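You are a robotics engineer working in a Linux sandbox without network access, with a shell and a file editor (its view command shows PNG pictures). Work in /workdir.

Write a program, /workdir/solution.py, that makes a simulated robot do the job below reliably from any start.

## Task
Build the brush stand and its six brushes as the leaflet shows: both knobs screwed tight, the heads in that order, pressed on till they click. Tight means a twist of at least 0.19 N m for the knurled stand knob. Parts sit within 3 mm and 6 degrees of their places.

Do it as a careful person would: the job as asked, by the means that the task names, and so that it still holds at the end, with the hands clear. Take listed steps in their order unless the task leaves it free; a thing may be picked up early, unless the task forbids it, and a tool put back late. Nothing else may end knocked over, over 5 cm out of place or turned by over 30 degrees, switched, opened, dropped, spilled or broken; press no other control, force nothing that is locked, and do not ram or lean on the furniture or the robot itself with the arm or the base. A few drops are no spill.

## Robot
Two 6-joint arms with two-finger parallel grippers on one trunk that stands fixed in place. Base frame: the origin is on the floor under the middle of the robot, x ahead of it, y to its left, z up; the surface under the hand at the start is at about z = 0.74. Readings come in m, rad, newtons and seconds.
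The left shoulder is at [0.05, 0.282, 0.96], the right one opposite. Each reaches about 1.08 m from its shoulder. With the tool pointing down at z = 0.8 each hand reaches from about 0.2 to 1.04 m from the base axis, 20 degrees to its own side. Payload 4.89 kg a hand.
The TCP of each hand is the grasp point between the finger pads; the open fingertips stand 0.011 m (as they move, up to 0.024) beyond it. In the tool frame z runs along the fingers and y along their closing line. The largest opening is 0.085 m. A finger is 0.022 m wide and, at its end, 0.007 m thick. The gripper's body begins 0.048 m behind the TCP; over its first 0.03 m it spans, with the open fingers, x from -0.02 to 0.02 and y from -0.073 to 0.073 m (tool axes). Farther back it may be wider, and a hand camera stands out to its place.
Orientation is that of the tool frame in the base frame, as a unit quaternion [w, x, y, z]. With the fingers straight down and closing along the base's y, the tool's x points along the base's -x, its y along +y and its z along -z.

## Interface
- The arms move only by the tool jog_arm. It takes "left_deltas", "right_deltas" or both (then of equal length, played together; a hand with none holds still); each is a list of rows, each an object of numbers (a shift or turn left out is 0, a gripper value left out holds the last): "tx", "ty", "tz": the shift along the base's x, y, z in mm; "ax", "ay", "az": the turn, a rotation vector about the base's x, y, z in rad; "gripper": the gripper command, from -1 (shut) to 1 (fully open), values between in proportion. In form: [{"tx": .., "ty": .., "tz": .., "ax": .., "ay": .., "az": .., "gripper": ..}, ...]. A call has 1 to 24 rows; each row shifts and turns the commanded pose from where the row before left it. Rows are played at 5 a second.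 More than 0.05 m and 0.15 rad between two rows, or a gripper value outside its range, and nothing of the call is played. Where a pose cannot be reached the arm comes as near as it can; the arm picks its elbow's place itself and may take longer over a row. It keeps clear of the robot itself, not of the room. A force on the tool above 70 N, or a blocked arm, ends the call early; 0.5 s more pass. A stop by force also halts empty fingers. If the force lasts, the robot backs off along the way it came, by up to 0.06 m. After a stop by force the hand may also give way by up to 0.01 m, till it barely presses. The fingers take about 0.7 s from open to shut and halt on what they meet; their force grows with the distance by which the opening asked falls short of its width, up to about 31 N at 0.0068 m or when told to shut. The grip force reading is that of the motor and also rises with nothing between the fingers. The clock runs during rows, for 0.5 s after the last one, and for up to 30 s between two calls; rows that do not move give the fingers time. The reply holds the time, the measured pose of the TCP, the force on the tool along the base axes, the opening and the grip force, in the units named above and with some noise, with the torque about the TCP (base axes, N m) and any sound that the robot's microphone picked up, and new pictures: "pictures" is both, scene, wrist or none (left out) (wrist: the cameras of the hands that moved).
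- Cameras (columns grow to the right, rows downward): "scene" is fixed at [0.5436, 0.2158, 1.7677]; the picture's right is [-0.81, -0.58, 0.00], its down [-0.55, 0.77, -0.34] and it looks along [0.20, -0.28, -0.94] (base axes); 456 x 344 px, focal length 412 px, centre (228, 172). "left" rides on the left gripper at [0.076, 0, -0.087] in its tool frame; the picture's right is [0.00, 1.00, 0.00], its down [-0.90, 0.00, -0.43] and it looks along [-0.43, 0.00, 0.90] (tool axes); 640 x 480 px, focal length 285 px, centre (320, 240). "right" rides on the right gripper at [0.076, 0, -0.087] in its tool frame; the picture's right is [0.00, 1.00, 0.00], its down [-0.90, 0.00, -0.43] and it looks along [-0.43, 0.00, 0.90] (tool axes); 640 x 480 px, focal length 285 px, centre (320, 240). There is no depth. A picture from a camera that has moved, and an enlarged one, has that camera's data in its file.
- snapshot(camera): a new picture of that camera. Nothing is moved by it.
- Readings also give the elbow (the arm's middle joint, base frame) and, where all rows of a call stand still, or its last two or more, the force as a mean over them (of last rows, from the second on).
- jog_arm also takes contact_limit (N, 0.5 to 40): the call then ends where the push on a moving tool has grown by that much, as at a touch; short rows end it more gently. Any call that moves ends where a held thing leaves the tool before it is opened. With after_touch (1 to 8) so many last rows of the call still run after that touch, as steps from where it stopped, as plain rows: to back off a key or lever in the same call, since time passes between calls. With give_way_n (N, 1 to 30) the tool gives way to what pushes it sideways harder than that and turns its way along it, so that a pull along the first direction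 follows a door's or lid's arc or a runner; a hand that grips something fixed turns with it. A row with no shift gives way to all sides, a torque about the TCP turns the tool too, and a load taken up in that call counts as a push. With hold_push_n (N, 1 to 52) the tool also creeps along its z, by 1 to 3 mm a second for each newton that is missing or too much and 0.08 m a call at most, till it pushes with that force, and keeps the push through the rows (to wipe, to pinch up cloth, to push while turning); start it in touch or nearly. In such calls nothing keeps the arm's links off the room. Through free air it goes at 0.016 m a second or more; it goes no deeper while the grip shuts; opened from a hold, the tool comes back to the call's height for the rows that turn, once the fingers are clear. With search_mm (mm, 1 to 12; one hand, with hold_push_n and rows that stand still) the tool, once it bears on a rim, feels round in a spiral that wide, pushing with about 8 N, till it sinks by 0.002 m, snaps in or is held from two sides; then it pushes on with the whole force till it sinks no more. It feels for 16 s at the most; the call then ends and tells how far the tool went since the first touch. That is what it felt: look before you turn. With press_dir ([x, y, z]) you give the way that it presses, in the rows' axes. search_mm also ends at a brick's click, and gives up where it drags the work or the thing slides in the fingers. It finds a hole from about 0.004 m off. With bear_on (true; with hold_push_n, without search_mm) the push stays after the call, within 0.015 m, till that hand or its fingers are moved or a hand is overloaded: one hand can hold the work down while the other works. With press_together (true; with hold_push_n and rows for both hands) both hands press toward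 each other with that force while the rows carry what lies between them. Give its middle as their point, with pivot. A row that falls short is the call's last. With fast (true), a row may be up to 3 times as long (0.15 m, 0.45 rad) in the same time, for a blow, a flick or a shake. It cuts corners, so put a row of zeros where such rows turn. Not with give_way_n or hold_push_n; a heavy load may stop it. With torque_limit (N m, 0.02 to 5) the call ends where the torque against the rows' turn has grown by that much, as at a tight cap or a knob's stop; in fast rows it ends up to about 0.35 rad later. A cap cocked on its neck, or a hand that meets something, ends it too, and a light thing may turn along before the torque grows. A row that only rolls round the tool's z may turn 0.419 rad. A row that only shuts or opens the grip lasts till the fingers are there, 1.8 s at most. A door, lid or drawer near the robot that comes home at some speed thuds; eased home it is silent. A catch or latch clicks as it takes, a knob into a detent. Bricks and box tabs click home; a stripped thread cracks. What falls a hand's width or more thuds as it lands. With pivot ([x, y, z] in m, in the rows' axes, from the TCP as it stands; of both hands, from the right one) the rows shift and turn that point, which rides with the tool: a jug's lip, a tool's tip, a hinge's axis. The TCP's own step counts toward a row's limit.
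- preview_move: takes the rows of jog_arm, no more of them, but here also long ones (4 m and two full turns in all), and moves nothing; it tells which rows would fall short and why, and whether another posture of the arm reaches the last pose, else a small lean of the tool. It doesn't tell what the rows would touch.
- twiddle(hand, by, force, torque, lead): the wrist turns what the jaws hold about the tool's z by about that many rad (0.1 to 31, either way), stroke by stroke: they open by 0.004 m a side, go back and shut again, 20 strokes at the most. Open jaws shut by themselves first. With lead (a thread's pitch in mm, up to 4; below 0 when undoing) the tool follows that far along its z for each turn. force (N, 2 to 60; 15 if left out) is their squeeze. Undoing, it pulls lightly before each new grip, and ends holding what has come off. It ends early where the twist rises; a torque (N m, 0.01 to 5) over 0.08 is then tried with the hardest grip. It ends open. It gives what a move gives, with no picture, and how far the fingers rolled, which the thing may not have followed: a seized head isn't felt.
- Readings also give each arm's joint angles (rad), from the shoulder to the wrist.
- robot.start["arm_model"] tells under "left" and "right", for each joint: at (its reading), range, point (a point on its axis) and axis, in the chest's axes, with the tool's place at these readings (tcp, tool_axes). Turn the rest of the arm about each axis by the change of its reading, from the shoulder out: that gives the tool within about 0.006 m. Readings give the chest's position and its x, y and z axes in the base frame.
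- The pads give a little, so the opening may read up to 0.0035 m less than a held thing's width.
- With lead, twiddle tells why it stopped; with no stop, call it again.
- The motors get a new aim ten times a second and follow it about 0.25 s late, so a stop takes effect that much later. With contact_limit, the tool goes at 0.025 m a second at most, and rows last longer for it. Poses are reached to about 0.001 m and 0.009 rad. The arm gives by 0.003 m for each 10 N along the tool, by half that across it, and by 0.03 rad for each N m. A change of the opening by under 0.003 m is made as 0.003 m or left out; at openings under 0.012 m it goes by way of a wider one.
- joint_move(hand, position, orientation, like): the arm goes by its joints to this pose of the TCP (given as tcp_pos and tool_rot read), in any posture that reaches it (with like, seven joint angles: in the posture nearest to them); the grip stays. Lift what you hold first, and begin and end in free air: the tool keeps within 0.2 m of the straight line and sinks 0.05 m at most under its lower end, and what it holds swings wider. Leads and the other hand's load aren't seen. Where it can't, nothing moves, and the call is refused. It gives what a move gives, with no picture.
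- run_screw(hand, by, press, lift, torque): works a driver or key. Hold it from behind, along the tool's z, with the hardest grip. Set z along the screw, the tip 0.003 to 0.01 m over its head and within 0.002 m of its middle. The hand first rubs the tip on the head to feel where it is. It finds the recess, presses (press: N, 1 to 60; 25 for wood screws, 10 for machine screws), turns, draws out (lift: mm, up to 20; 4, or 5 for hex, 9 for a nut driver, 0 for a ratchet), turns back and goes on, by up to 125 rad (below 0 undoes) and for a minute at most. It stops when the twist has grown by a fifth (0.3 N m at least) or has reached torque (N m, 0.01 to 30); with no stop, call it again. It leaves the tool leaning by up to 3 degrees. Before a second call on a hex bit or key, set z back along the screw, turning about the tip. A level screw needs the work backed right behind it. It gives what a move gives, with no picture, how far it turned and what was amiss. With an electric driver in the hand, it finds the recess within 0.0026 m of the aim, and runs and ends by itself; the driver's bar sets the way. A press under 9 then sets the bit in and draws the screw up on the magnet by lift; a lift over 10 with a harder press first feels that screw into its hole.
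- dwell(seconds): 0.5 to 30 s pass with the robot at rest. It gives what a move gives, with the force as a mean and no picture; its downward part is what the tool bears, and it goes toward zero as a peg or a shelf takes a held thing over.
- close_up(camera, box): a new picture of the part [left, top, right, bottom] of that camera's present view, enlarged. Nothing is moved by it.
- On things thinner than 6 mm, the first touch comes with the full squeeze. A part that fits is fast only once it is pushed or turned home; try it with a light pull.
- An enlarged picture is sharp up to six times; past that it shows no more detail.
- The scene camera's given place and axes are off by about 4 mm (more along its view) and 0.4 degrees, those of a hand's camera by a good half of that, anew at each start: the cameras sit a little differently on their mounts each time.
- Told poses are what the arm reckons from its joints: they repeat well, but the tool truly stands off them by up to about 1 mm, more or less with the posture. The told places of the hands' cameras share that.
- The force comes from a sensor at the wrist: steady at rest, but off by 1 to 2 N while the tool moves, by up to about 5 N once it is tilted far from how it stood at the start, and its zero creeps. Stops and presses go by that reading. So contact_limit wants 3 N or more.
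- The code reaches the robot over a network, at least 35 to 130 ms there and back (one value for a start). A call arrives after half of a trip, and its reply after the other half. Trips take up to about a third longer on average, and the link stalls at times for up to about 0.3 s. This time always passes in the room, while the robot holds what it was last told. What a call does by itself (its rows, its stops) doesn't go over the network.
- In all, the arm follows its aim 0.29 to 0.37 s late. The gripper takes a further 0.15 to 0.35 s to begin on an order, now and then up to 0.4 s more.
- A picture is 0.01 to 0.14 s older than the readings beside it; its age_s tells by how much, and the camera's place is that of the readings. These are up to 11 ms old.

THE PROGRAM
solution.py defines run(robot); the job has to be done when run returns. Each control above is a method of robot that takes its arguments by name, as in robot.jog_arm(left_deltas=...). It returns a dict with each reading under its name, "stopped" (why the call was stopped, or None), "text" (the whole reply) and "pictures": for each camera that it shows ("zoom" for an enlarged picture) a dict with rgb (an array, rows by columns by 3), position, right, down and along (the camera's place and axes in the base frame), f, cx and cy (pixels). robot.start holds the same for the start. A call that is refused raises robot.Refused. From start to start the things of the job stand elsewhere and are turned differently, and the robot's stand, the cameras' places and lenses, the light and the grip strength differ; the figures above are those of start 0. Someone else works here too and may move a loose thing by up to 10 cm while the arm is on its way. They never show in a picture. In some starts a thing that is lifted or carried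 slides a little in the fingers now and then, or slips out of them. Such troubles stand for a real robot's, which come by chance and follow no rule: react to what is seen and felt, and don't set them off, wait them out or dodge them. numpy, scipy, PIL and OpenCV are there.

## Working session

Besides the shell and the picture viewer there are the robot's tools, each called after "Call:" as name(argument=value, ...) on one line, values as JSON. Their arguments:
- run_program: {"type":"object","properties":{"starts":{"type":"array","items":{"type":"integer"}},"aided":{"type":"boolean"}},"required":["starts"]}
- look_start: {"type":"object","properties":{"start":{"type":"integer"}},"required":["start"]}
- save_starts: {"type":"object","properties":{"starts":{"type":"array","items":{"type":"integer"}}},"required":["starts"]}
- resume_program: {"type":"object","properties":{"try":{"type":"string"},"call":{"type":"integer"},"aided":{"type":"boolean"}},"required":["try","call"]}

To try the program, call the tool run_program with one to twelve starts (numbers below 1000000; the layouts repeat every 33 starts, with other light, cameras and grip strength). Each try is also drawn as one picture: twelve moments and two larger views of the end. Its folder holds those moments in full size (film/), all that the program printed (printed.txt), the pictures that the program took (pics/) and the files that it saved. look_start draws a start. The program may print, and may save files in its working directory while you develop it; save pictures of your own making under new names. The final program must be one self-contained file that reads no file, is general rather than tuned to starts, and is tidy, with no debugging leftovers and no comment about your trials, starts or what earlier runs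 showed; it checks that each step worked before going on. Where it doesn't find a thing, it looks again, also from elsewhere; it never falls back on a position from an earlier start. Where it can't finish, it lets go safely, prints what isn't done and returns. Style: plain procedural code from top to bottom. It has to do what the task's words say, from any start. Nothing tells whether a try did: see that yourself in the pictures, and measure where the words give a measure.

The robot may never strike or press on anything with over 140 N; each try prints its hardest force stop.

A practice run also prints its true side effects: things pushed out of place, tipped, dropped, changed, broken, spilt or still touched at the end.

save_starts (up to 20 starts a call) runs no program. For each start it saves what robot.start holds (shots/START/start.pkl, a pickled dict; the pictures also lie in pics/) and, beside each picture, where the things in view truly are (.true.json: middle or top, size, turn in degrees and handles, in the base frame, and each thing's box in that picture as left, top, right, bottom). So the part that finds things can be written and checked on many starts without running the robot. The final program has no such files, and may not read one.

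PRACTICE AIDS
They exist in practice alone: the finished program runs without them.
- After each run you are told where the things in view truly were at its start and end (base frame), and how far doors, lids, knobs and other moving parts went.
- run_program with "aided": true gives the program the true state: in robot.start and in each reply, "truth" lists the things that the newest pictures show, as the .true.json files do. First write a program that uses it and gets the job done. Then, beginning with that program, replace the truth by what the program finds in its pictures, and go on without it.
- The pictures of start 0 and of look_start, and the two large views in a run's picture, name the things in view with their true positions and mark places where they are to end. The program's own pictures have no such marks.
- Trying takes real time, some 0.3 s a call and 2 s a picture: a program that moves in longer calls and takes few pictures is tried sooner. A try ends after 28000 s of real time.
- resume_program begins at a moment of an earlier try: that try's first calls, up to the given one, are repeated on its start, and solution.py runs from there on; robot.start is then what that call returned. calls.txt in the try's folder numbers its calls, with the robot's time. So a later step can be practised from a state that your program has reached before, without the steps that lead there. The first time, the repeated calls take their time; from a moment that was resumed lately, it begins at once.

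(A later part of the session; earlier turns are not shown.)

```bash
cd /workdir && cat src/2_see.py src/3_move.py
```

```text
# ---------------------------------------------------------------- Seeing

def colour_map(picture, colour):
    """How well each pixel has the colour, from 0 to 1."""
    if colour not in picture["maps"]:
        hue, saturation, value = cv2.split(picture["hsv"])
        usual, tolerance, pale, rich, dark, bright = COLOURS[colour]
        if colour == "gold":
            # Its reflections are as pale as the wooden racks, but yellower.
            pale = pale - 0.045 * np.clip(hue - 36, 0, 4)
        margins = [(tolerance - abs((hue - usual + 180) % 360 - 180)) / 6, (saturation - pale) / 0.08,
                   (rich - saturation) / 0.08, (value - dark) / 0.08, (bright - value) / 0.12]
        match = np.clip(0.5 + np.min(margins, axis=0), 0, 1)
        if colour == "white":
            # White bristles differ from the table by their dark streaks.
            streaks = cv2.morphologyEx(value, cv2.MORPH_BLACKHAT, np.ones((7, 7))) > 0.04 * value + 0.008
            streaked = np.clip(5 * cv2.GaussianBlur(streaks.astype(np.float32), (0, 0), 3) - 0.5, 0, 1)
            match = cv2.morphologyEx(match * streaked, cv2.MORPH_CLOSE, np.ones((15, 15)))
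        picture["maps"][colour] = match
    return picture["maps"][colour]


def sample(image, pixels):
    grid = (pixels - 0.5).astype(np.float32).reshape(-1, pixels.shape[-2], 2)
    values = cv2.remap(image, grid, None, cv2.INTER_LINEAR, borderMode=cv2.BORDER_REPLICATE)
    return values.reshape(pixels.shape[:-1] + image.shape[2:])


def project(picture, points):
    """Pixels of points given in the camera's axes."""
    return picture["centre"] + picture["f"] * points[..., :2] / np.maximum(points[..., 2:], 1)


def in_view(picture, points):
    """Which of the points, in the camera's axes, are in the picture and not behind the hand's own fingers."""
    pixels = project(picture, points)
    seen = (points[:, 2] > 20) & np.all((pixels > 3) & (pixels < np.array(picture["rgb"].shape[1::-1]) - 3), axis=1)
    rays = points[seen] @ CAMERA_AXES.T + 1e-9
    boxes = gripper_boxes(picture["opening"])[:9] + (0, 0, 0)
    ends = np.sort((boxes[:, :, None] - CAMERA_PLACE) / rays, axis=1)
    enter, leave = ends[:, 0].max(axis=2), ends[:, 1].min(axis=2)
    seen[seen] = ~np.any((enter < leave) & (enter > 0) & (enter < 0.97), axis=0)
    return seen


def hull_samples(picture, placing, corners):
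    """Points round a convex body's outline, their outward directions in the picture, and the outline's sides."""
    pixels = project(picture, moved(placing, corners))
    ring = cv2.convexHull(pixels.astype(np.float32), returnPoints=False)[:, 0]
    ring = np.append(ring, ring[0])
    sides = np.diff(pixels[ring], axis=0) + 1e-9
    outward = unit(sides[:, ::-1] * (1, -1))
    walked = np.append(0, np.cumsum(np.linalg.norm(sides, axis=1)))
    count = int(np.clip(walked[-1] * np.linalg.norm(placing[:3, 3]) / picture["f"] / 1.2, 16, 200))
    stops = (np.arange(count) + 0.5) * walked[-1] / count
    points = np.column_stack([np.interp(stops, walked, corners[ring, k]) for k in range(3)])
    return points, outward[np.searchsorted(walked, stops) - 1], (outward, np.sum(outward * pixels[ring[:-1]], axis=1))


def outline(picture, kind, placing):
    """The edges that a part so placed before the camera shows, as (colour, points, directions away from it)."""
    shape, eye = SHAPES[kind], inverse(placing)[:3, 3]
    hulls = [hull_samples(picture, placing, corners) for _, corners in shape["pieces"]]
    colours = [colour for colour, _ in shape["pieces"]]
    remote = [max(corners[:, 2].min() - eye[2], eye[2] - corners[:, 2].max()) for _, corners in shape["pieces"]]
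    edges = {}
    for i, (points, outward, _) in enumerate(hulls):
        beyond = project(picture, moved(placing, points)) + outward
        keep = np.ones(len(points), bool)
        for j, (_, _, (sides, limits)) in enumerate(hulls):
            covered = np.all(beyond @ sides.T < limits, axis=1)
            if j != i and (remote[j] < remote[i] or colours[j] == colours[i]):
                keep &= ~covered
            elif j != i:
                edges.setdefault(colours[j], []).append((points[covered], -outward[covered]))
        edges.setdefault(colours[i], []).append((points[keep], outward[keep]))
    for side, corners in shape["holes"]:
        if side * unit(eye - corners[0])[2] > 0.12:
            points, outward, _ = hull_samples(picture, placing, corners)
            edges.setdefault(shape["colours"][0], []).append((points, -outward))
    shown = []
    for colour, lots in edges.items():
        points, outward = map(np.vstack, zip(*lots))
        seen = in_view(picture, moved(placing, points))
        if kind in ("post", "handle"):
            places, covers = moved(picture["camera"] @ placing, points), np.array(FIXTURES + [RAIL_BOX] * (kind == "handle"))
            seen &= np.all((distances(places, covers) > 0) | (places[:, 2:] > covers[:, 5] + 2), axis=1)
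        if seen.sum() > 5:
            shown.append((colour, points[seen], outward[seen]))
    return shown


def edge_offsets(picture, colour, pixels, outward, reach):
    """Per edge point: how many pixels outward the colour's true edge lies, and how plain it is."""
    offsets = np.arange(-16, 17) * max(reach / 11, 0.5)
    along = outward[:, ::-1] * (1, -1)
    grid = pixels[:, None] + offsets[:, None] * outward[:, None]
    match = sample(colour_map(picture, colour), grid)
    shade = np.mean([sample(picture["rgb"], grid + k * along[:, None]) for k in (-1.5, 0, 1.5)], axis=0)
    sums = np.cumsum(match, axis=1)
    step = (2 * sums[:, 4:-4] - match[:, 4:-4] - sums[:, 8:] - sums[:, :-8] + match[:, :-8]) / 4
    change = np.linalg.norm(shade[:, 5:-3] - shade[:, 3:-5], axis=2)
    strength = change * (0.1 + np.maximum(step, 0)) * np.exp(-0.5 * (offsets[4:-4] / max(reach * 0.7, 2)) ** 2) + 1e-6
    near = abs(np.arange(25) - strength.argmax(axis=1)[:, None]) <= 2
    weight = near * strength ** 3
    best = strength.max(axis=1)
    return weight @ offsets[4:-4] / weight.sum(axis=1), best / (best + 0.03)


def fit_edges(kind, pictures, placing, spread, reach, x):
    """Finds the numbers x, expected within their spread of zero, for which placing(x, picture) lays the part's edges
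    on those in the pictures. Edges are sought within reach mm at first, then ever nearer; all may be a little swollen."""
    x, prior = np.append(x, 0), 1 / np.square([*spread, 0.1])
    for span in np.geomspace(reach, 0.4, 9):
        normal, right = np.diag(prior), -x * prior
        for picture in pictures:
            now = placing(x, picture)
            nudged = [placing(x + step, picture) for step in 1e-4 * np.eye(len(x))[:-1]]
            for colour, points, outward in outline(picture, kind, now):
                pixels = project(picture, moved(now, points))
                scale = picture["f"] / np.linalg.norm(moved(now, points), axis=1).mean()
                offset, plain = edge_offsets(picture, colour, pixels + x[-1] * scale * outward, outward, span * scale)
                slopes = [np.sum((project(picture, moved(n, points)) - pixels) * outward, axis=1) / 1e-4 for n in nudged]
                slopes = np.array(slopes + [np.full(len(points), scale)])
                noise = max(0.4 * span * scale, 0.6) + scale * (0.8 if colour in BRISTLES else 0.1)
                weight = plain ** 2 / (noise ** 2 + offset ** 2)
                normal += (slopes * weight) @ slopes.T
                right += (slopes * weight) @ offset
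        x = x + np.linalg.solve(normal, right)
    return x


def contrast(picture, kind, pose, shifts=np.zeros((1, 2)), depth=1.5):
    """How plainly the part's colours end at its outline, from 0 to 1, for each shift in the picture."""
    placing = inverse(picture["camera"]) @ pose
    step = depth * scale_at(picture, middle(kind, pose))
    scores = {}
    for colour, points, outward in outline(picture, kind, placing):
        pixels, match = project(picture, moved(placing, points)) + shifts[:, None], colour_map(picture, colour)
        scores[colour] = np.mean(sample(match, pixels - step * outward) * (1 - sample(match, pixels + step * outward)), axis=1)
    needed = SHAPES[kind]["colours"]
    return np.prod([scores.get(colour, np.zeros(len(shifts))) for colour in needed], axis=0) ** (1 / len(needed))


def best_match(picture, kind, poses, span):
    """Of the poses, each shifted across the view by up to span mm: the best contrast, that pose's number, the shift."""
    steps = np.linspace(-span, span, 13)
    shifts, axes = np.array(list(itertools.product(steps, steps))), picture["camera"][:3, :3]
    best = -1, None, None
    for number, pose in enumerate(poses):
        distance = max((middle(kind, pose) - picture["camera"][:3, 3]) @ axes[:, 2], 20)
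        scores = contrast(picture, kind, pose, shifts * picture["f"] / distance, max(span / 5, 1.5))
        if scores.max() > best[0]:
            best = scores.max(), number, axes[:, :2] @ shifts[scores.argmax()]
    return best


def refine(kind, pose, pictures, spread, axes=np.eye(3), span=9):
    """The pose fitted to the pictures, and how plainly the part shows there. The spread says how far it may have
    shifted along and turned about the axes; it is sought within span mm."""
    pivot = pose_of(middle(kind, pose), axes)

    def changed(x):
        return pivot @ motion(x) @ inverse(pivot) @ pose

    freest = 3 + np.argmax(spread[3:])
    turns = [np.eye(6)[freest] * share * spread[freest] for share in (0, -0.7, 0.7, -1.4, 1.4, -2.1, 2.1)]
    normal, right, best = np.diag(1 / np.square(spread[:3])), np.zeros(3), (-1, None)
    for picture in pictures:
        score, number, shift = best_match(picture, kind, map(changed, turns), span)
        ray = unit(pivot[:3, 3] + shift - picture["camera"][:3, 3]) @ axes
        across = (np.eye(3) - np.outer(ray, ray)) * (3 * score) ** 4
        normal, right, best = normal + across, right + across @ (shift @ axes), max(best, (score, number))
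    x = turns[best[1]] + np.append(np.linalg.solve(normal, right), np.zeros(3))
    x = fit_edges(kind, pictures, lambda x, picture: inverse(picture["camera"]) @ changed(x), spread, span / 3, x)
    return changed(x), np.mean([contrast(picture, kind, changed(x))[0] for picture in pictures])


def hole_on_top(picture, pose):
    """Evidence that a knob's hole is at the end which its pose calls the top: above zero for, below zero against."""
    facing = unit(picture["camera"][:3, 3] - middle("knob", pose)) @ pose[:3, 2]
    rings = [moved(inverse(picture["camera"]) @ pose, round_body((18 * (facing > 0), radius))) for radius in (2.5, 7)]
    inner, outer = (sample(picture["rgb"], project(picture, ring)) for ring in rings)
    difference = np.percentile(np.linalg.norm(inner - outer, axis=1) / np.linalg.norm(outer + 0.01, axis=1), 60)
    return np.clip(difference - 0.1, -0.1, 0.1) * np.sign(facing) * max(abs(facing) - 0.25, 0)


def scale_at(picture, spot):
    """Pixels to the mm at a spot."""
    return picture["f"] / np.linalg.norm(spot - picture["camera"][:3, 3])


def above_ground(picture, ray, height):
    """The place on a ray from the camera that is so high above the ground."""
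    eye, level = picture["camera"][:3, 3], MAT
    for _ in range(2):
        place = eye + ray * (level + height - eye[2]) / min(ray[2], -0.01)
        level = ground(place)
    return place


def patches(picture, colour):
    """The places of a colour's patches in the work area: the thickest spots of gold, or the middles of others."""
    blur = scale_at(picture, picture["camera"][:3, 3] * (1, 1, 0))
    mask = (cv2.GaussianBlur(colour_map(picture, colour), (0, 0), blur) > 0.5).astype(np.uint8)
    thickness, places = cv2.distanceTransform(mask, cv2.DIST_L2, 5), []
    _, labels, _, middles = cv2.connectedComponentsWithStats(mask)
    while 1.5 < thickness.max() < 999:
        _, radius, _, pixel = cv2.minMaxLoc(thickness)
        label = labels[pixel[::-1]]
        where = pixel if colour == "gold" else middles[label]
        place = above_ground(picture, picture["camera"][:3, :3] @ [*(where - picture["centre"]) / picture["f"], 1], 9)
        scale = scale_at(picture, place)
        cv2.circle(thickness, pixel, int(max(radius + 6 * scale, 15 * scale, 4)), 0, -1)
        if colour != "gold":
            thickness[labels == label] = 0
        if radius > 2.6 * scale and distances(place[None], np.array([WORK_AREA]))[0, 0] <= 0:
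            places.append(place)
    return places


def attitudes(kind):
    """The ways a part may rest: the height of its middle, and its axes for each heading."""
    if kind == "rail":
        return [(8, [turn(Z, heading) for heading in range(0, 180, 3)])]
    upright = [turn(Z, heading) for heading in range(0, 90, 15 if kind == "post" else 90)]
    lying = [leaning(heading, 83 if kind in HEADS else 90) for heading in range(0, 180 if kind == "knob" else 360, 10)]
    return [(SHAPES[kind]["width"] / 2 + (kind in HEADS), lying), (SHAPES[kind]["middle"], upright)]


def recognise(picture, kind, place):
    """The part of that kind which best explains the patch at a place, with how plainly and wholly it shows."""
    shape, eye = SHAPES[kind], picture["camera"][:3, 3]
    part, span = {"kind": kind, "score": 0}, max(9, shape["size"] / 8)
    if colour_map(picture, shape["colours"][-1]).sum() < 60 * scale_at(picture, place) ** 2:
        return part
    for height, choices in attitudes(kind):
        spot = above_ground(picture, place - eye, height)
        score, number, shift = best_match(picture, kind, [resting(kind, spot, axes) for axes in choices], span)
        if score > 0.25:
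            pose = resting(kind, above_ground(picture, spot + shift - eye, height), choices[number])
            pose, score = refine(kind, pose, [picture], [5, 5, 0.4, 0.03, 0.03, 0.06], span=span)
            score *= in_view(picture, moved(inverse(picture["camera"]) @ pose, shape["corners"])).mean()
            if score > part["score"]:
                part.update(pose=pose, score=score)
    return part


# ---------------------------------------------------------------- Moving

ROBOT = {"clicks": 0}
STAND = {hand: np.eye(4) for hand in SIDE}
MOUNT = {hand: np.eye(4) for hand in SIDE}
WHITE = {hand: np.full(3, 180, np.float32) for hand in SIDE}
PARTS = []
HELD = {}


class Setback(Exception):
    """A step went wrong in a way that a new attempt may get round."""


def call(control, **arguments):
    try:
        reply = getattr(ROBOT["controls"], control)(**arguments)
    except ROBOT["controls"].Refused as refusal:
        raise Setback(f"{control} was refused: {refusal}")
    if "left_tcp_pos" in reply:
        ROBOT["reply"] = reply
        ROBOT["clicks"] += "snap" in reply["text"]
    return reply


def tool(hand):
    w, x, y, z = ROBOT["reply"][hand + "_tool_rot"]
    told = pose_of(1000 * np.array(ROBOT["reply"][hand + "_tcp_pos"]), Rotation.from_quat([x, y, z, w]).as_matrix())
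    return inverse(STAND[hand]) @ told


def opening(hand):
    return 1000 * ROBOT["reply"][hand + "_opening"]


def posture(hand, pose):
    """For a tool pose: the reach to spare, the wrist's roll, and the places of the three wrist joints."""
    base = moved(inverse(STAND[hand]), np.multiply(ARM_BASE, (1, SIDE[hand], 1)))
    along = pose[:3, 2]
    wrist = pose[:3, 3] - TOOL * along
    out = wrist - base
    bearing = np.arctan2(out[1], out[0]) + SIDE[hand] * np.arcsin(min(ARM_OFFSET / np.hypot(*out[:2]), 1))
    across = np.array([-np.sin(bearing), np.cos(bearing), 0])
    back = unit(np.cross(across, along))
    forearm_end = wrist + WRIST * back + SIDE[hand] * ARM_OFFSET * across
    roll = np.arctan2(np.cross(back, pose[:3, 0]) @ along, back @ pose[:3, 0])
    spare = UPPER_ARM + FOREARM - np.linalg.norm(forearm_end - base)
    return spare, roll, np.array([wrist, wrist + WRIST * back, forearm_end])


def reach(hand, pose):
    """The reach to spare at a pose; below zero where the arm cannot take it."""
    spare, roll, _ = posture(hand, pose)
    return min(spare, 100 * (MOST_ROLL - abs(roll)), 380 - spare)


def drawn_in(hand, pose):
    """The pose, drawn toward the arm's base if it is out of reach."""
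    inward = unit((moved(inverse(STAND[hand]), np.multiply(ARM_BASE, (1, SIDE[hand], 1))) - pose[:3, 3]) * (1, 1, 0))
    while posture(hand, pose)[0] < 4:
        pose = shifted(pose, 2 * inward)
    return pose


def course(hand, start, goal):
    """Poses, a row apart, along a straight way on which the wrist's roll stays within its range."""
    rolls = posture(hand, start)[1], posture(hand, goal)[1]
    distance = np.linalg.norm(goal[:3, 3] - start[:3, 3])
    swing = np.arccos(np.clip(start[:3, 2] @ goal[:3, 2], -1, 1))
    count = int(max(distance / 45, (np.hypot(swing, rolls[1] - rolls[0]) + distance / 900) / 0.13)) + 1
    poses = []
    for share in np.arange(1, count) / count:
        along = unit(start[:3, 2] * (1 - share) + goal[:3, 2] * share)
        side = unit(np.cross(along, start[:3, 0]))
        pose = pose_of(start[:3, 3] * (1 - share) + goal[:3, 3] * share, np.column_stack([np.cross(side, along), side, along]))
        missing = rolls[0] * (1 - share) + rolls[1] * share - posture(hand, pose)[1]
        poses.append(drawn_in(hand, pose @ motion([0, 0, 0, 0, 0, missing])))
    return poses + [goal]


def row(hand, shift=(0, 0, 0), rotation=(0, 0, 0)):
    numbers = [*STAND[hand][:3, :3] @ shift, *STAND[hand][:3, :3] @ rotation]
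    return dict(zip(("tx", "ty", "tz", "ax", "ay", "az"), map(float, numbers)))


def play(hand, rows, **options):
    for first in range(0, len(rows), 24):
        reply = call("jog_arm", **{hand + "_deltas": rows[first:first + 24]}, **options)
        if reply["stopped"]:
            break
    return reply


def follow(hand, poses, width=None):
    """Moves through the poses in free air, opening to a width on the way, and comes to rest."""
    rows = []
    for start, goal in zip([tool(hand)] + poses, poses):
        shift = goal[:3, 3] - start[:3, 3]
        rotation = Rotation.from_matrix(goal[:3, :3] @ start[:3, :3].T).as_rotvec()
        count = int(max(np.linalg.norm(shift) / 49, np.linalg.norm(rotation) / 0.148)) + 1
        rows += [row(hand, shift / count, rotation / count) for _ in range(count)]
    if width is not None:
        rows[len(rows) // 2]["gripper"] = float(np.clip(width / 42.5 - 1, -1, 1))
    reply = play(hand, rows + [row(hand)] * (2 if len(rows) > 2 else 1))
    if reply["stopped"] or np.linalg.norm(tool(hand)[:3, 3] - poses[-1][:3, 3]) > 6:
        raise Setback(f"the {hand} hand did not get where it was sent ({reply['stopped']})")


def slide(hand, shift):
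    play(hand, [row(hand, shift)])


def feel(hand, shift, force=5, step=4):
    """Moves until the push on the tool has grown by that force, and tells whether it did."""
    count = int(np.linalg.norm(shift) / step) + 1
    return bool(play(hand, [row(hand, np.divide(shift, count))] * count, contact_limit=force)["stopped"])


def press(hand, force):
    play(hand, [row(hand)] * 4, hold_push_n=force, press_dir=[0, 0, -1])


def set_jaws(hand, width):
    play(hand, [{"gripper": float(np.clip(width / 42.5 - 1, -1, 1))}])


# ---------------------------------------------------------------- Keeping clear

@functools.cache
def beads(kind):
    """A part as a string of balls: their middles and radii."""
    if kind == "rail":
        return np.linspace((0, -160, -10), (0, 160, -10), 28), np.full(28, 18.5)
    corners = SHAPES[kind]["corners"]
    heights, rings = np.unique(corners[:, 2], return_inverse=True)
    radii = np.zeros(len(heights))
    np.maximum.at(radii, rings, np.hypot(corners[:, 0], corners[:, 1]))
    stops = np.linspace(0, heights[-1], int(heights[-1] / 5) + 1)
    return stops[:, None] * Z, np.interp(stops, heights, radii)


def obstacles(parts):
    """The fixtures, the leaning leaflet and the parts, each as boxes that stand on the table."""
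    boxes = FIXTURES + [(0, 0, 2000, 2000, 0, TABLE)]
    boxes += [(LEAFLET_FOOT + 200 + 12 * step, 0, 200, LEAFLET_HALF_WIDTH, 0, TABLE + 14 * step + 14) for step in range(18)]
    for part in parts:
        middles, radii = beads(part["kind"])
        middles = moved(part["pose"], middles)
        tops = middles[:, 2] + radii * (1 if part["kind"] == "rail" else np.hypot(*part["pose"][:2, 2]))
        boxes += [(*middle[:2], 0, 0, radius, top) for middle, radius, top in zip(middles, radii, tops)]
    return np.array(boxes, float)


def distances(points, boxes):
    """Level distances from each point to each box."""
    gaps = np.maximum(abs(points[:, None, :2] - boxes[:, :2]) - boxes[:, 2:4], 0)
    return np.hypot(gaps[..., 0], gaps[..., 1]) - boxes[:, 4]


def headroom(points, boxes, margin):
    """How far the points may sink before one meets a box that is within the margin to its side."""
    points = points[points[:, 2] <= max(boxes[:, 5].max() + 40, points[:, 2].min())]
    low, high = points.min(axis=0), points.max(axis=0)
    near = np.all(abs((low + high)[:2] / 2 - boxes[:, :2]) < (high - low)[:2] / 2 + boxes[:, 2:4] + boxes[:, 4:5] + np.max(margin), axis=1)
    heights = points[:, 2:] - boxes[near, 5]
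    return np.where(distances(points, boxes[near]) <= np.reshape(margin, (-1, 1, 1)), heights, 999).min(axis=(1, 2))


def ground(point):
    boxes = np.array([BASE_BOX, MAT_BOX])
    return max([TABLE, *boxes[distances(point[None], boxes)[0] <= 0, 5]])


@functools.cache
def hand_points(width):
    """Points on the hand's skin, in tool axes; all but the pads are given 3 mm more."""
    points = []
    for low, high in gripper_boxes(width):
        spacing, more = (5.5, 0) if high[2] > 0 else (13, 3)
        counts = np.ceil((high - low) / spacing).astype(int)
        cells = np.array([cell for cell in np.ndindex(*counts + 1) if 0 in cell or any(counts == cell)])
        points.append(low - more + cells / counts * (high - low + 2 * more))
    return np.vstack(points)


def body_points(hand, pose, width, load=np.zeros((0, 3))):
    """Points on the hand, on its load and under the wrist's joints, at a tool pose."""
    under = posture(hand, pose)[2][:, None] + np.array([(0, 0, -65), (45, 0, -50), (-45, 0, -50), (0, 45, -50), (0, -45, -50)])
    return np.vstack([moved(pose, hand_points(round(width))), moved(pose, load), *under])


def travel(hand, goal, width=None, load=np.zeros((0, 3)), lowest=-999):
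    """Goes up, across and down to the goal, no higher than the things on the way ask for."""
    start, boxes = tool(hand), obstacles(PARTS)
    widest = max(opening(hand), width or 0)
    level = max(lowest, min(start[2, 3], goal[2, 3]))
    for _ in range(6):
        ends = [drawn_in(hand, shifted(pose, max(level - pose[2, 3], 0) * Z)) for pose in (start, goal)]
        across = course(hand, *ends)
        halves = [shifted(a, (b[:3, 3] - a[:3, 3]) * share) for a, b in zip(ends[:1] + across, across) for share in (0.33, 0.67)]
        room = min(headroom(body_points(hand, pose, widest, load), boxes, 12)[0] for pose in across[:-1] + halves)
        if room > 10:
            break
        level += 14 - room
    legs = [course(hand, start, ends[0]), across, course(hand, ends[1], goal)]
    raised = [ends[0][2, 3] > start[2, 3] + 1, True, ends[1][2, 3] > goal[2, 3] + 1]
    poses = [pose for leg, needed in zip(legs, raised) if needed for pose in leg + 2 * leg[-1:]]
    follow(hand, poses[:-3] + [goal], width)


def park(hand):
    home = inverse(STAND[hand]) @ pose_of((560, 470 * SIDE[hand], 1010), pointing(0, 0))
    if np.linalg.norm(home[:3, 3] - tool(hand)[:3, 3]) > 20:
        travel(hand, home, 85, lowest=min(home[2, 3], tool(hand)[2, 3] + 60))


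def other(hand):
    return "left" if hand == "right" else "right"


def make_room(hand):
    park(other(hand))
```

```bash
cd /workdir && cat src/4_find.py src/5_plan.py
```

```text
# ---------------------------------------------------------------- Finding the stand and the parts

def develop(picture):
    """Balances a picture's colours and places its camera by what is known of that hand now."""
    hand = picture["hand"]
    rgb = picture["raw"] / WHITE[hand]
    picture.update(rgb=rgb, hsv=cv2.cvtColor(cv2.GaussianBlur(rgb, (0, 0), 0.8), cv2.COLOR_RGB2HSV), maps={},
                   camera=inverse(STAND[hand]) @ picture["told"] @ MOUNT[hand])
    return picture


def photograph(hand, spot=None, span=None):
    """A picture by the hand's camera: all of its view, or enlarged to a span of mm round a spot."""
    if spot is None:
        shot = call("snapshot", camera=hand)["pictures"][hand]
    else:
        point = moved(inverse(tool(hand) @ pose_of(CAMERA_PLACE, CAMERA_AXES) @ MOUNT[hand]), spot)
        size = np.array([640, 480]) * np.clip(span * 285 / max(point[2], 50) / 480, 1 / 6, 1)
        corner = np.clip(project({"f": 285, "centre": (320, 240)}, point) - size / 2, 0, (640, 480) - size)
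        shot = call("close_up", camera=hand, box=[*map(float, corner), *map(float, corner + size)])["pictures"]["zoom"]
    axes = Rotation.from_matrix(np.column_stack([shot["right"], shot["down"], shot["along"]])).as_matrix()
    return develop({"hand": hand, "raw": np.asarray(shot["rgb"], np.float32), "f": shot["f"], "opening": opening(hand),
                    "centre": np.array([shot["cx"], shot["cy"]]), "told": pose_of(1000 * np.array(shot["position"]), axes)})


def viewing(spot, heading, tilt, distance):
    """The tool pose from which the camera sees the spot at that distance, clear of the fingers."""
    axes = pointing(heading, tilt)
    sight = axes @ CAMERA_AXES @ unit(np.array([0, -0.1, 1]))
    return pose_of(np.subtract(spot, distance * sight + axes @ CAMERA_PLACE), axes)


def look_from(hand, spot, heading, tilt, distance):
    pose = drawn_in(hand, viewing(spot, heading, tilt, distance))
    room = headroom(body_points(hand, pose, 85), obstacles(PARTS), 15)[0]
    travel(hand, drawn_in(hand, shifted(pose, max(20 - room, 0) * Z)), 85)


def base_in(picture):
    """Where the row of dark holes in the marble lies in a picture, and how well it shows."""
    xs, ys = np.arange(600, 1000.0), np.arange(-450, 450.0)
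    cells = np.stack([*np.meshgrid(xs, ys, indexing="ij"), np.full((len(xs), len(ys)), 740 - TABLE)], axis=-1)
    points = moved(inverse(picture["told"]), cells)
    grey = sample(picture["rgb"].mean(axis=2), project(picture, points)) * in_view(picture, points.reshape(-1, 3)).reshape(cells.shape[:2])
    spot = cv2.blur(grey, (5, 5))
    around = np.sort([np.roll(spot, step, axis) for step in (-14, 14) for axis in (0, 1)], axis=0)[0]
    dark = np.clip((around - spot) / np.percentile(grey, 90), 0, 0.3)
    best = 0, None
    for yaw in range(-12, 13):
        holes = np.rint([turn(Z, yaw) @ (y * Y) for y in HANDLE_HOLES + POST_HOLES]).astype(int)
        score = np.mean([np.roll(dark, -hole[:2], (0, 1)) for hole in holes], axis=0) / 0.3
        if score.max() > best[0]:
            best = score.max(), pose_of(cells[np.unravel_index(score.argmax(), score.shape)], turn(Z, yaw))
    return best


def find_base():
    for hand, x, y in (("left", 700, 80), ("right", 700, -80), ("left", 760, 200), ("right", 760, -200)):
        make_room(hand)
        follow(hand, course(hand, tool(hand), pose_of((x, y, 1040), pointing(0, 0))))
        score, pose = base_in(photograph(hand))
        if score > 0.6:
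            STAND.update(left=pose, right=pose)
            PARTS.extend({"kind": kind, "pose": pose_of(place), "score": 1, "built": False} for kind, place in RACKED)
            return hand
    raise Setback("the marble base was not found")


def calibrate(hand):
    """Measures, from the base's holes seen from several sides, where the stand is and how the camera sits."""
    side, pictures = SIDE[hand], []
    for x, y, heading, tilt in CALIBRATION_VIEWS:
        look_from(hand, (x, side * y, 0), side * heading, tilt, 200)
        pictures.append(photograph(hand, (x, side * y, 0), 200))
    marble = np.array([(x, y, 0) for x in (-28, -16, 16, 28) for y in range(-140, 140, 5)])
    shades = []
    for picture in pictures:
        points = moved(inverse(picture["camera"]), marble)
        shades.append(sample(picture["raw"], project(picture, points))[in_view(picture, points)])
    WHITE[hand] = np.percentile(np.vstack(shades), 70, axis=0).astype(np.float32)
    pictures = [develop(picture) for picture in pictures]

    def stand(x):
        return STAND[hand] @ motion([*x[6:9], 0, 0, x[9]])

    x = fit_edges("base", pictures, lambda x, picture: inverse(picture["told"] @ motion(x)) @ stand(x),
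                  [2.5, 2.5, 4, 0.005, 0.005, 0.005, 5, 5, 3, 0.02], 9, np.zeros(10))
    STAND[hand], MOUNT[hand] = stand(x), motion(x)
    return np.median([contrast(develop(picture), "base", np.eye(4))[0] for picture in pictures]) > 0.3


def loose(*kinds):
    return [part for part in PARTS if not part["built"] and (part["kind"] in kinds or not kinds)]


def others(part):
    return [known for known in PARTS if known is not part]


def forget(part):
    PARTS[:] = others(part)


def place_of(part):
    return middle(part["kind"], part["pose"])


def apart(part, another):
    return np.linalg.norm(place_of(part) - place_of(another))


def centre(part):
    return moved(part["pose"], SHAPES[part["kind"]]["corners"][:, 2].max() / 2 * Z)


def picture_of(hand, part):
    return photograph(hand, centre(part), SHAPES[part["kind"]]["size"] + 50)


def plain(part):
    return part["score"] > (0.7 if part["kind"] == "knob" else 0.5)


def accounted_for(picture, place):
    """Whether the line of sight to a place passes through a part that is well known."""
    eye = picture["camera"][:3, 3]
    for part in PARTS:
        middles, radii = beads(part["kind"])
        misses = np.linalg.norm(np.cross(moved(part["pose"], middles) - eye, unit(place - eye)), axis=1)
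        if part["score"] > 0.8 and part["kind"] != "rail" and np.any(misses < radii + 2):
            return True
    return False


def scan(hand, kinds):
    """Notes the parts of these kinds, all of one first colour, that the camera sees from where it is."""
    shape, wide = SHAPES[kinds[0]], photograph(hand)
    for place in patches(wide, shape["colours"][0]):
        if not accounted_for(wide, place):
            picture = photograph(hand, place, max(135, 1.6 * shape["size"]))
            place = min(patches(picture, shape["colours"][0]) or [place], key=lambda near: np.linalg.norm(near - place))
            part = max((recognise(picture, kind, place) for kind in kinds), key=lambda part: part["score"])
            if plain(part):
                same = [known for known in PARTS if apart(part, known) < 14 or known["kind"] == part["kind"]
                        and (apart(part, known) < 22 or part["kind"] in HEADS + ["rail"])]
                if all(part["score"] > known["score"] and not known["built"] for known in same):
                    for known in same:
                        forget(known)
                    PARTS.append(part | {"built": False})


def survey(hand, kinds, enough, swing=0):
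    """Looks over the hand's side of the work area, until enough is found."""
    side = SIDE[hand]
    for x, y, heading, tilt in SURVEY_VIEWS:
        if not enough():
            make_room(hand)
            look_from(hand, (x, side * y, MAT), side * heading + swing, tilt, 350)
            scan(hand, kinds)


def nearer_hand(spot):
    return "left" if moved(STAND["left"], spot)[1] > 0 else "right"


def search(kind, last_seen):
    """Looks for a part round where it was last seen, then all over the work area, twice."""
    kinds = HEADS + ["knob"] if SHAPES[kind]["colours"][0] == "gold" else [kind]
    hand, known = nearer_hand(last_seen), len(loose(kind))

    def found():
        return len(loose(kind)) > known

    for heading in (0, 70, -70):
        if not found():
            make_room(hand)
            look_from(hand, (*last_seen[:2], MAT), heading, 5, 320)
            scan(hand, kinds)
    for swing, looking in itertools.product((0, 50), (hand, other(hand))):
        survey(looking, kinds, found, swing)
    if not loose(kind):
        raise Setback(f"no {kind} was found")


def viewpoints(hand, part):
    """The two tool poses, well apart, from which the hand's camera best sees a part."""
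    spot, all_boxes, in_the_way = centre(part), obstacles(PARTS), obstacles(others(part))
    marks, views = moved(part["pose"], beads(part["kind"])[0][::2]), []
    for heading, tilt, distance in itertools.product(range(-150, 151, 30), (-10, 10, 30), (190, 250, 320)):
        pose = viewing(spot, heading, tilt, distance)
        if reach(hand, pose) > 5 and headroom(body_points(hand, pose, 85), all_boxes, 12)[0] > 20:
            eye = moved(pose, CAMERA_PLACE)
            hidden = np.mean([headroom(np.linspace(mark, eye, 30)[1:], in_the_way, 2)[0] < 0 for mark in marks])
            ray = unit(spot - eye)
            along = abs(ray @ part["pose"][:3, 2])
            slant = max(0.6 - along, 0) if part["kind"] in ("knob", "rail") else max(along - 0.7, 0)
            views.append((6 * hidden + 6 * slant + distance / 120 + abs(heading) / 150, ray, pose))
    pairs = [(a[0] + b[0] + 12 * max(a[1] @ b[1] - 0.75, 0), a[2], b[2]) for a, b in itertools.combinations(views, 2)]
    if not pairs:
        raise Setback(f"the {hand} hand cannot get a look at the {part['kind']}")
    return sorted(min(pairs, key=lambda pair: pair[0])[1:], key=lambda pose: np.linalg.norm(pose[:3] - tool(hand)[:3]))


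def levelled(kind, pose):
    """A round part's pose with its y level; one that all but stands on the ground is taken to stand straight."""
    along = pose[:3, 2]
    if kind in ("post", "rail"):
        return pose
    lean = np.degrees(np.arccos(np.clip(along[2], -1, 1)))
    if kind == "knob" and abs(along[2]) > 0.99:
        lean = 180 * (along[2] < 0)
    return resting(kind, middle(kind, pose), leaning(np.degrees(np.arctan2(along[1], along[0])), lean))


def inspect(hand, part):
    """Measures a part, and its loose neighbours, from two sides; tells whether it is there."""
    make_room(hand)
    kind, pictures = part["kind"], []
    for pose in viewpoints(hand, part):
        travel(hand, pose, 85)
        pictures.append(picture_of(hand, part))
    for near in loose("knob", *HEADS):
        if near is not part and apart(near, part) < 60:
            pose, score = refine(near["kind"], near["pose"], pictures, LYING_SPREAD, span=14)
            if score > 0.75:
                near["pose"] = levelled(near["kind"], pose)
    if part["built"] or kind == "rail" or kind in ("post", "handle") and part["pose"][2, 2] > 0.9:
        fits = [refine(kind, part["pose"], pictures, [2, 2, 2, 0.02, 0.02, 0.03])]
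    else:
        guesses = [part] + [recognise(picture, kind, place_of(part)) for picture in pictures]
        fits = [refine(kind, guess["pose"], pictures, LYING_SPREAD, span=14) for guess in guesses if guess["score"]]
    pose, part["score"] = max(fits, key=lambda fit: fit[1])
    if kind == "knob" and not part["built"] and sum(hole_on_top(picture, pose) for picture in pictures) > 0:
        pose = pose @ pose_of(18 * Z, turn(Y, 180))
    if plain(part):
        part.update(pose=levelled(kind, pose), measured=hand)
    return plain(part)


# ---------------------------------------------------------------- Planning grips

@functools.cache
def spins(kind):
    """The turns about its axis after which a part is the same."""
    return [pose_of(axes=turn(Z, angle)) for angle in range(0, 360, {"post": 90, "rail": 180}.get(kind, 10))]


def clear(hand, pose, width, boxes, margin=1.5):
    return headroom(body_points(hand, pose, width), boxes, margin)[0] > 1.1


def reachable(hand, pose, lift):
    return min(reach(hand, pose), reach(hand, shifted(pose, lift * Z)))


def awkwardness(hand, pose):
    """A cost for a tool pose: it grows with the turn and tilt of the closing line, and as the reach runs out."""
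    return np.arccos(np.clip(pose[1, 1], -1, 1)) / 4 + 4 * abs(pose[2, 1]) + 10 / (max(reach(hand, pose), 0) + 10)


@functools.cache
def crossings(kind, for_fitting):
    """Tool poses in a part's frame that have the fingers either side of it and the TCP level with its axis, each
    with a cost and the width between the fingers. Any that holds it will do for shifting a part."""
    (tilts, heights), held, size = GRIPS[kind], SHAPES[kind]["width"], SHAPES[kind]["corners"][:, 2].max()
    middles, radii = beads(kind)
    stations = [(height, held) for height in heights]
    if not for_fitting and kind == "knob":
        tilts, stations = (0, 45, 15, 30, 55, 135, 125, 90, 150, 165, 180), [(9, held)]
    elif not for_fitting and kind in HEADS:
        tilts = (80, 65, 95, 50, 110, 125)
        stations = [(6, held), (0, held), (-4, held), (middles[radii[7:].argmax() + 7, 2], 2 * radii[7:].max())]
    elif not for_fitting and kind != "rail":
        tilts, stations = (80, 65, 95, 50, 110, 125), [(size / 2, held), (size / 4, held)]
    ways = [(0.3 * first + 0.4 * second, pose_of(height * Z, pointing(90 * (kind == "rail"), tilt)), width)
            for first, tilt in enumerate(tilts) for second, (height, width) in enumerate(stations)]
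    if not for_fitting and size < 72 and kind != "rail":
        ways += [(3 + abs(aside) / 5, pose_of((0, aside, size / 2), np.column_stack([Y, Z, X])), size) for aside in (0, 5, -5)]
    flips = [pose_of(axes=turn(Z, angle)) for angle in ((0,) if for_fitting else (0, 180))]
    return [(cost, spin @ pose @ flip, width) for cost, pose, width in ways for spin in spins(kind) for flip in flips]


def grips(hand, part, boxes, for_fitting, margin=1.5):
    """Yields ways to take a part without touching the boxes, best first."""
    kind, options = part["kind"], []
    for cost, crossing, held in crossings(kind, for_fitting):
        pose = part["pose"] @ crossing
        if pose[2, 2] < -0.4 and abs(pose[2, 1]) < 0.6 and reach(hand, pose) > -15:
            options.append((cost + awkwardness(hand, pose), pose, held))
    depths = (8, 6.5, 5.5, 4.5, 3.5)
    if for_fitting and kind != "rail" and part["pose"][2, 2] > 0.9:
        depths = (11, 8) if kind == "knob" else (16, 12)
    for cost, crossing, held in sorted(options, key=lambda option: option[0]):
        poses = [shifted(crossing, (depth - fingertip(held)) * crossing[:3, 2]) for depth in depths]
        poses = [pose for pose in poses if reachable(hand, pose, 45) > 3]
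        if not poses or not clear(hand, poses[-1], held, boxes, margin):
            continue
        lengthwise = abs(crossing[:3, 1] @ part["pose"][:3, 2]) > 0.9
        around = boxes if lengthwise else np.vstack([boxes, obstacles([part])])
        for pose, width in itertools.product(poses, held + np.array([14, 9, 3 + 2 * margin, 22])):
            if width < 85 and clear(hand, pose, width, around, margin) and clear(hand, pose, held, boxes, margin):
                yield {"hand": hand, "cost": cost, "grip": inverse(pose) @ part["pose"], "held": held, "width": width}
                break


def placing(kind, way, target, boxes):
    """The best of the target's like poses in which a part so held can be set, and its cost; None if none."""
    hand, options = way["hand"], []
    for spin in spins(kind):
        pose = target @ spin @ inverse(way["grip"])
        if pose[2, 2] < -0.2 and reachable(hand, pose, 75 if kind == "handle" else 35) > 3:
            options.append((awkwardness(hand, pose), target @ spin, pose))
    for cost, like, pose in sorted(options, key=lambda option: option[0])[:9]:
        if all(clear(hand, pose, way["held"] + more, boxes, 1) for more in (4, 10)):
            return like, cost
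    return None


def plan_fitting(part, target, hands):
    """The best way to take a part straight to its target; None if there is none."""
    boxes, ways = obstacles(others(part)), []
    for hand in hands:
        for way in itertools.islice(grips(hand, part, boxes, True), 12):
            placed = placing(part["kind"], way, target, boxes)
            if placed:
                ways.append(way | {"cost": way["cost"] + placed[1]})
                break
    return min(ways, key=lambda way: way["cost"], default=None)


def free_places(part, upright):
    """Yields poses, nearest first, in which a part could rest on the mat's open front, within both hands' reach."""
    kind, boxes = part["kind"], obstacles(PARTS)
    boxes, (middles, radii) = boxes[boxes[:, 5] > MAT], beads(kind)
    if upright:
        height, choices = SHAPES[kind]["middle"], [np.eye(3)]
    else:
        height = attitudes(kind)[0][0]
        choices = [leaning(heading, 85 if kind in HEADS else 90) for heading in (0, 45, -45, 90, -90, 180)]
    spots = [np.array([x, y - STAND["left"][1, 3], MAT + height]) for x in (-165, -150, -80) for y in range(-210, 211, 15)]
    for room, spot in itertools.product((18, 9), sorted(spots, key=lambda spot: abs(spot[1] - part["pose"][1, 3]) / 3 + spot[0])):
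        for pose in (resting(kind, spot, axes) for axes in choices):
            places = moved(pose, middles)
            if np.min(distances(places, boxes) - radii[:, None]) > room and np.all(distances(places, np.array([MAT_BOX]))[:, 0] <= 0) \
                    and places[:, 0].min() > -185:
                yield pose


def rests(part):
    """The lots of free places to try for a part, best first: a knob is stood up if it can be."""
    ways = {"knob": (True, False), "rail": (True,)}.get(part["kind"], (False,))
    return [list(itertools.islice(free_places(part, upright), 12)) for upright in ways]


def setting_down(part, way, places):
    """The first of the places on which a part so held can be set; None if none."""
    boxes = obstacles(others(part))
    for place in places:
        placed = placing(part["kind"], way, place, boxes)
        if placed:
            return placed[0]
    return None


def plan_shifting(part, hands):
    """The best way to move a part to a free place; None if there is none."""
    boxes, lots = obstacles(others(part)), rests(part)
    for margin in (1.5, 0.5):
        ways = [way for hand in hands for way in itertools.islice(grips(hand, part, boxes, False, margin), 30)]
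        for places, way in itertools.product(lots, sorted(ways, key=lambda way: way["cost"])):
            if setting_down(part, way, places) is not None:
                return way
    return None


def can_be_taken(part, parts):
    return any(next(grips(hand, part, obstacles(parts), False), None) for hand in SIDE)


def pushers(part, direction, distance):
    """Yields the hands and tool poses from which shut fingers can push a part that far."""
    middles, radii = beads(part["kind"])
    places, boxes = moved(part["pose"], middles), obstacles(others(part))
    spot = np.average(places, axis=0, weights=radii ** 2)
    start = spot - (np.max((spot - places) @ direction + radii) + 17) * direction
    start[2] = max(ground(start), ground(spot)) + 3
    heading = np.degrees(np.arctan2(direction[1], direction[0]))
    for outward, roll, hand in itertools.product((0, 12, 25), (0, 180, 90, -90), SIDE):
        axes = turn(Y, -outward) @ pointing(heading + roll, 0)
        pose = pose_of(start - fingertip(0) * axes[:, 2] + 0.2 * outward * Z, axes)
        path = [shifted(pose, step * direction) for step in np.linspace(0, distance + 6, 9)]
        if all(reachable(hand, step, 45) > 3 and clear(hand, step, 0, boxes) for step in path):
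            yield hand, pose


def plan_pushing(part):
    """A way to push a part from where it cannot be taken to where it can, as (hand, tool pose, shift); None if none."""
    middles, radii = beads(part["kind"])
    places, walls = moved(part["pose"], middles), obstacles(others(part))
    walls = walls[walls[:, 5] > ground(centre(part)) + 2]
    gaps = np.min(distances(places, walls) - radii[:, None], axis=0)
    directions = [turn(Z, heading) @ X for heading in range(0, 360, 15)]
    directions.sort(key=lambda direction: -abs(direction @ part["pose"][:3, 2]))
    for distance, direction in itertools.product((25, 45, 70, 100), directions):
        path = [places + step * direction for step in np.linspace(5, distance, 8)]
        if all(np.all(np.min(distances(step, walls) - radii[:, None], axis=0) > np.minimum(gaps, 2) - 1.5) for step in path) \
                and ground(centre(part) + (distance + 15) * direction) == ground(centre(part)) \
                and np.all(distances(path[-1], np.array([WORK_AREA])) <= 0) and path[-1][:, 0].min() > -215:
            pusher = next(pushers(part, direction, distance), None)
            if pusher and can_be_taken(part | {"pose": shifted(part["pose"], (distance - 6) * direction)}, others(part)):
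                return *pusher, distance * direction
    return None
```

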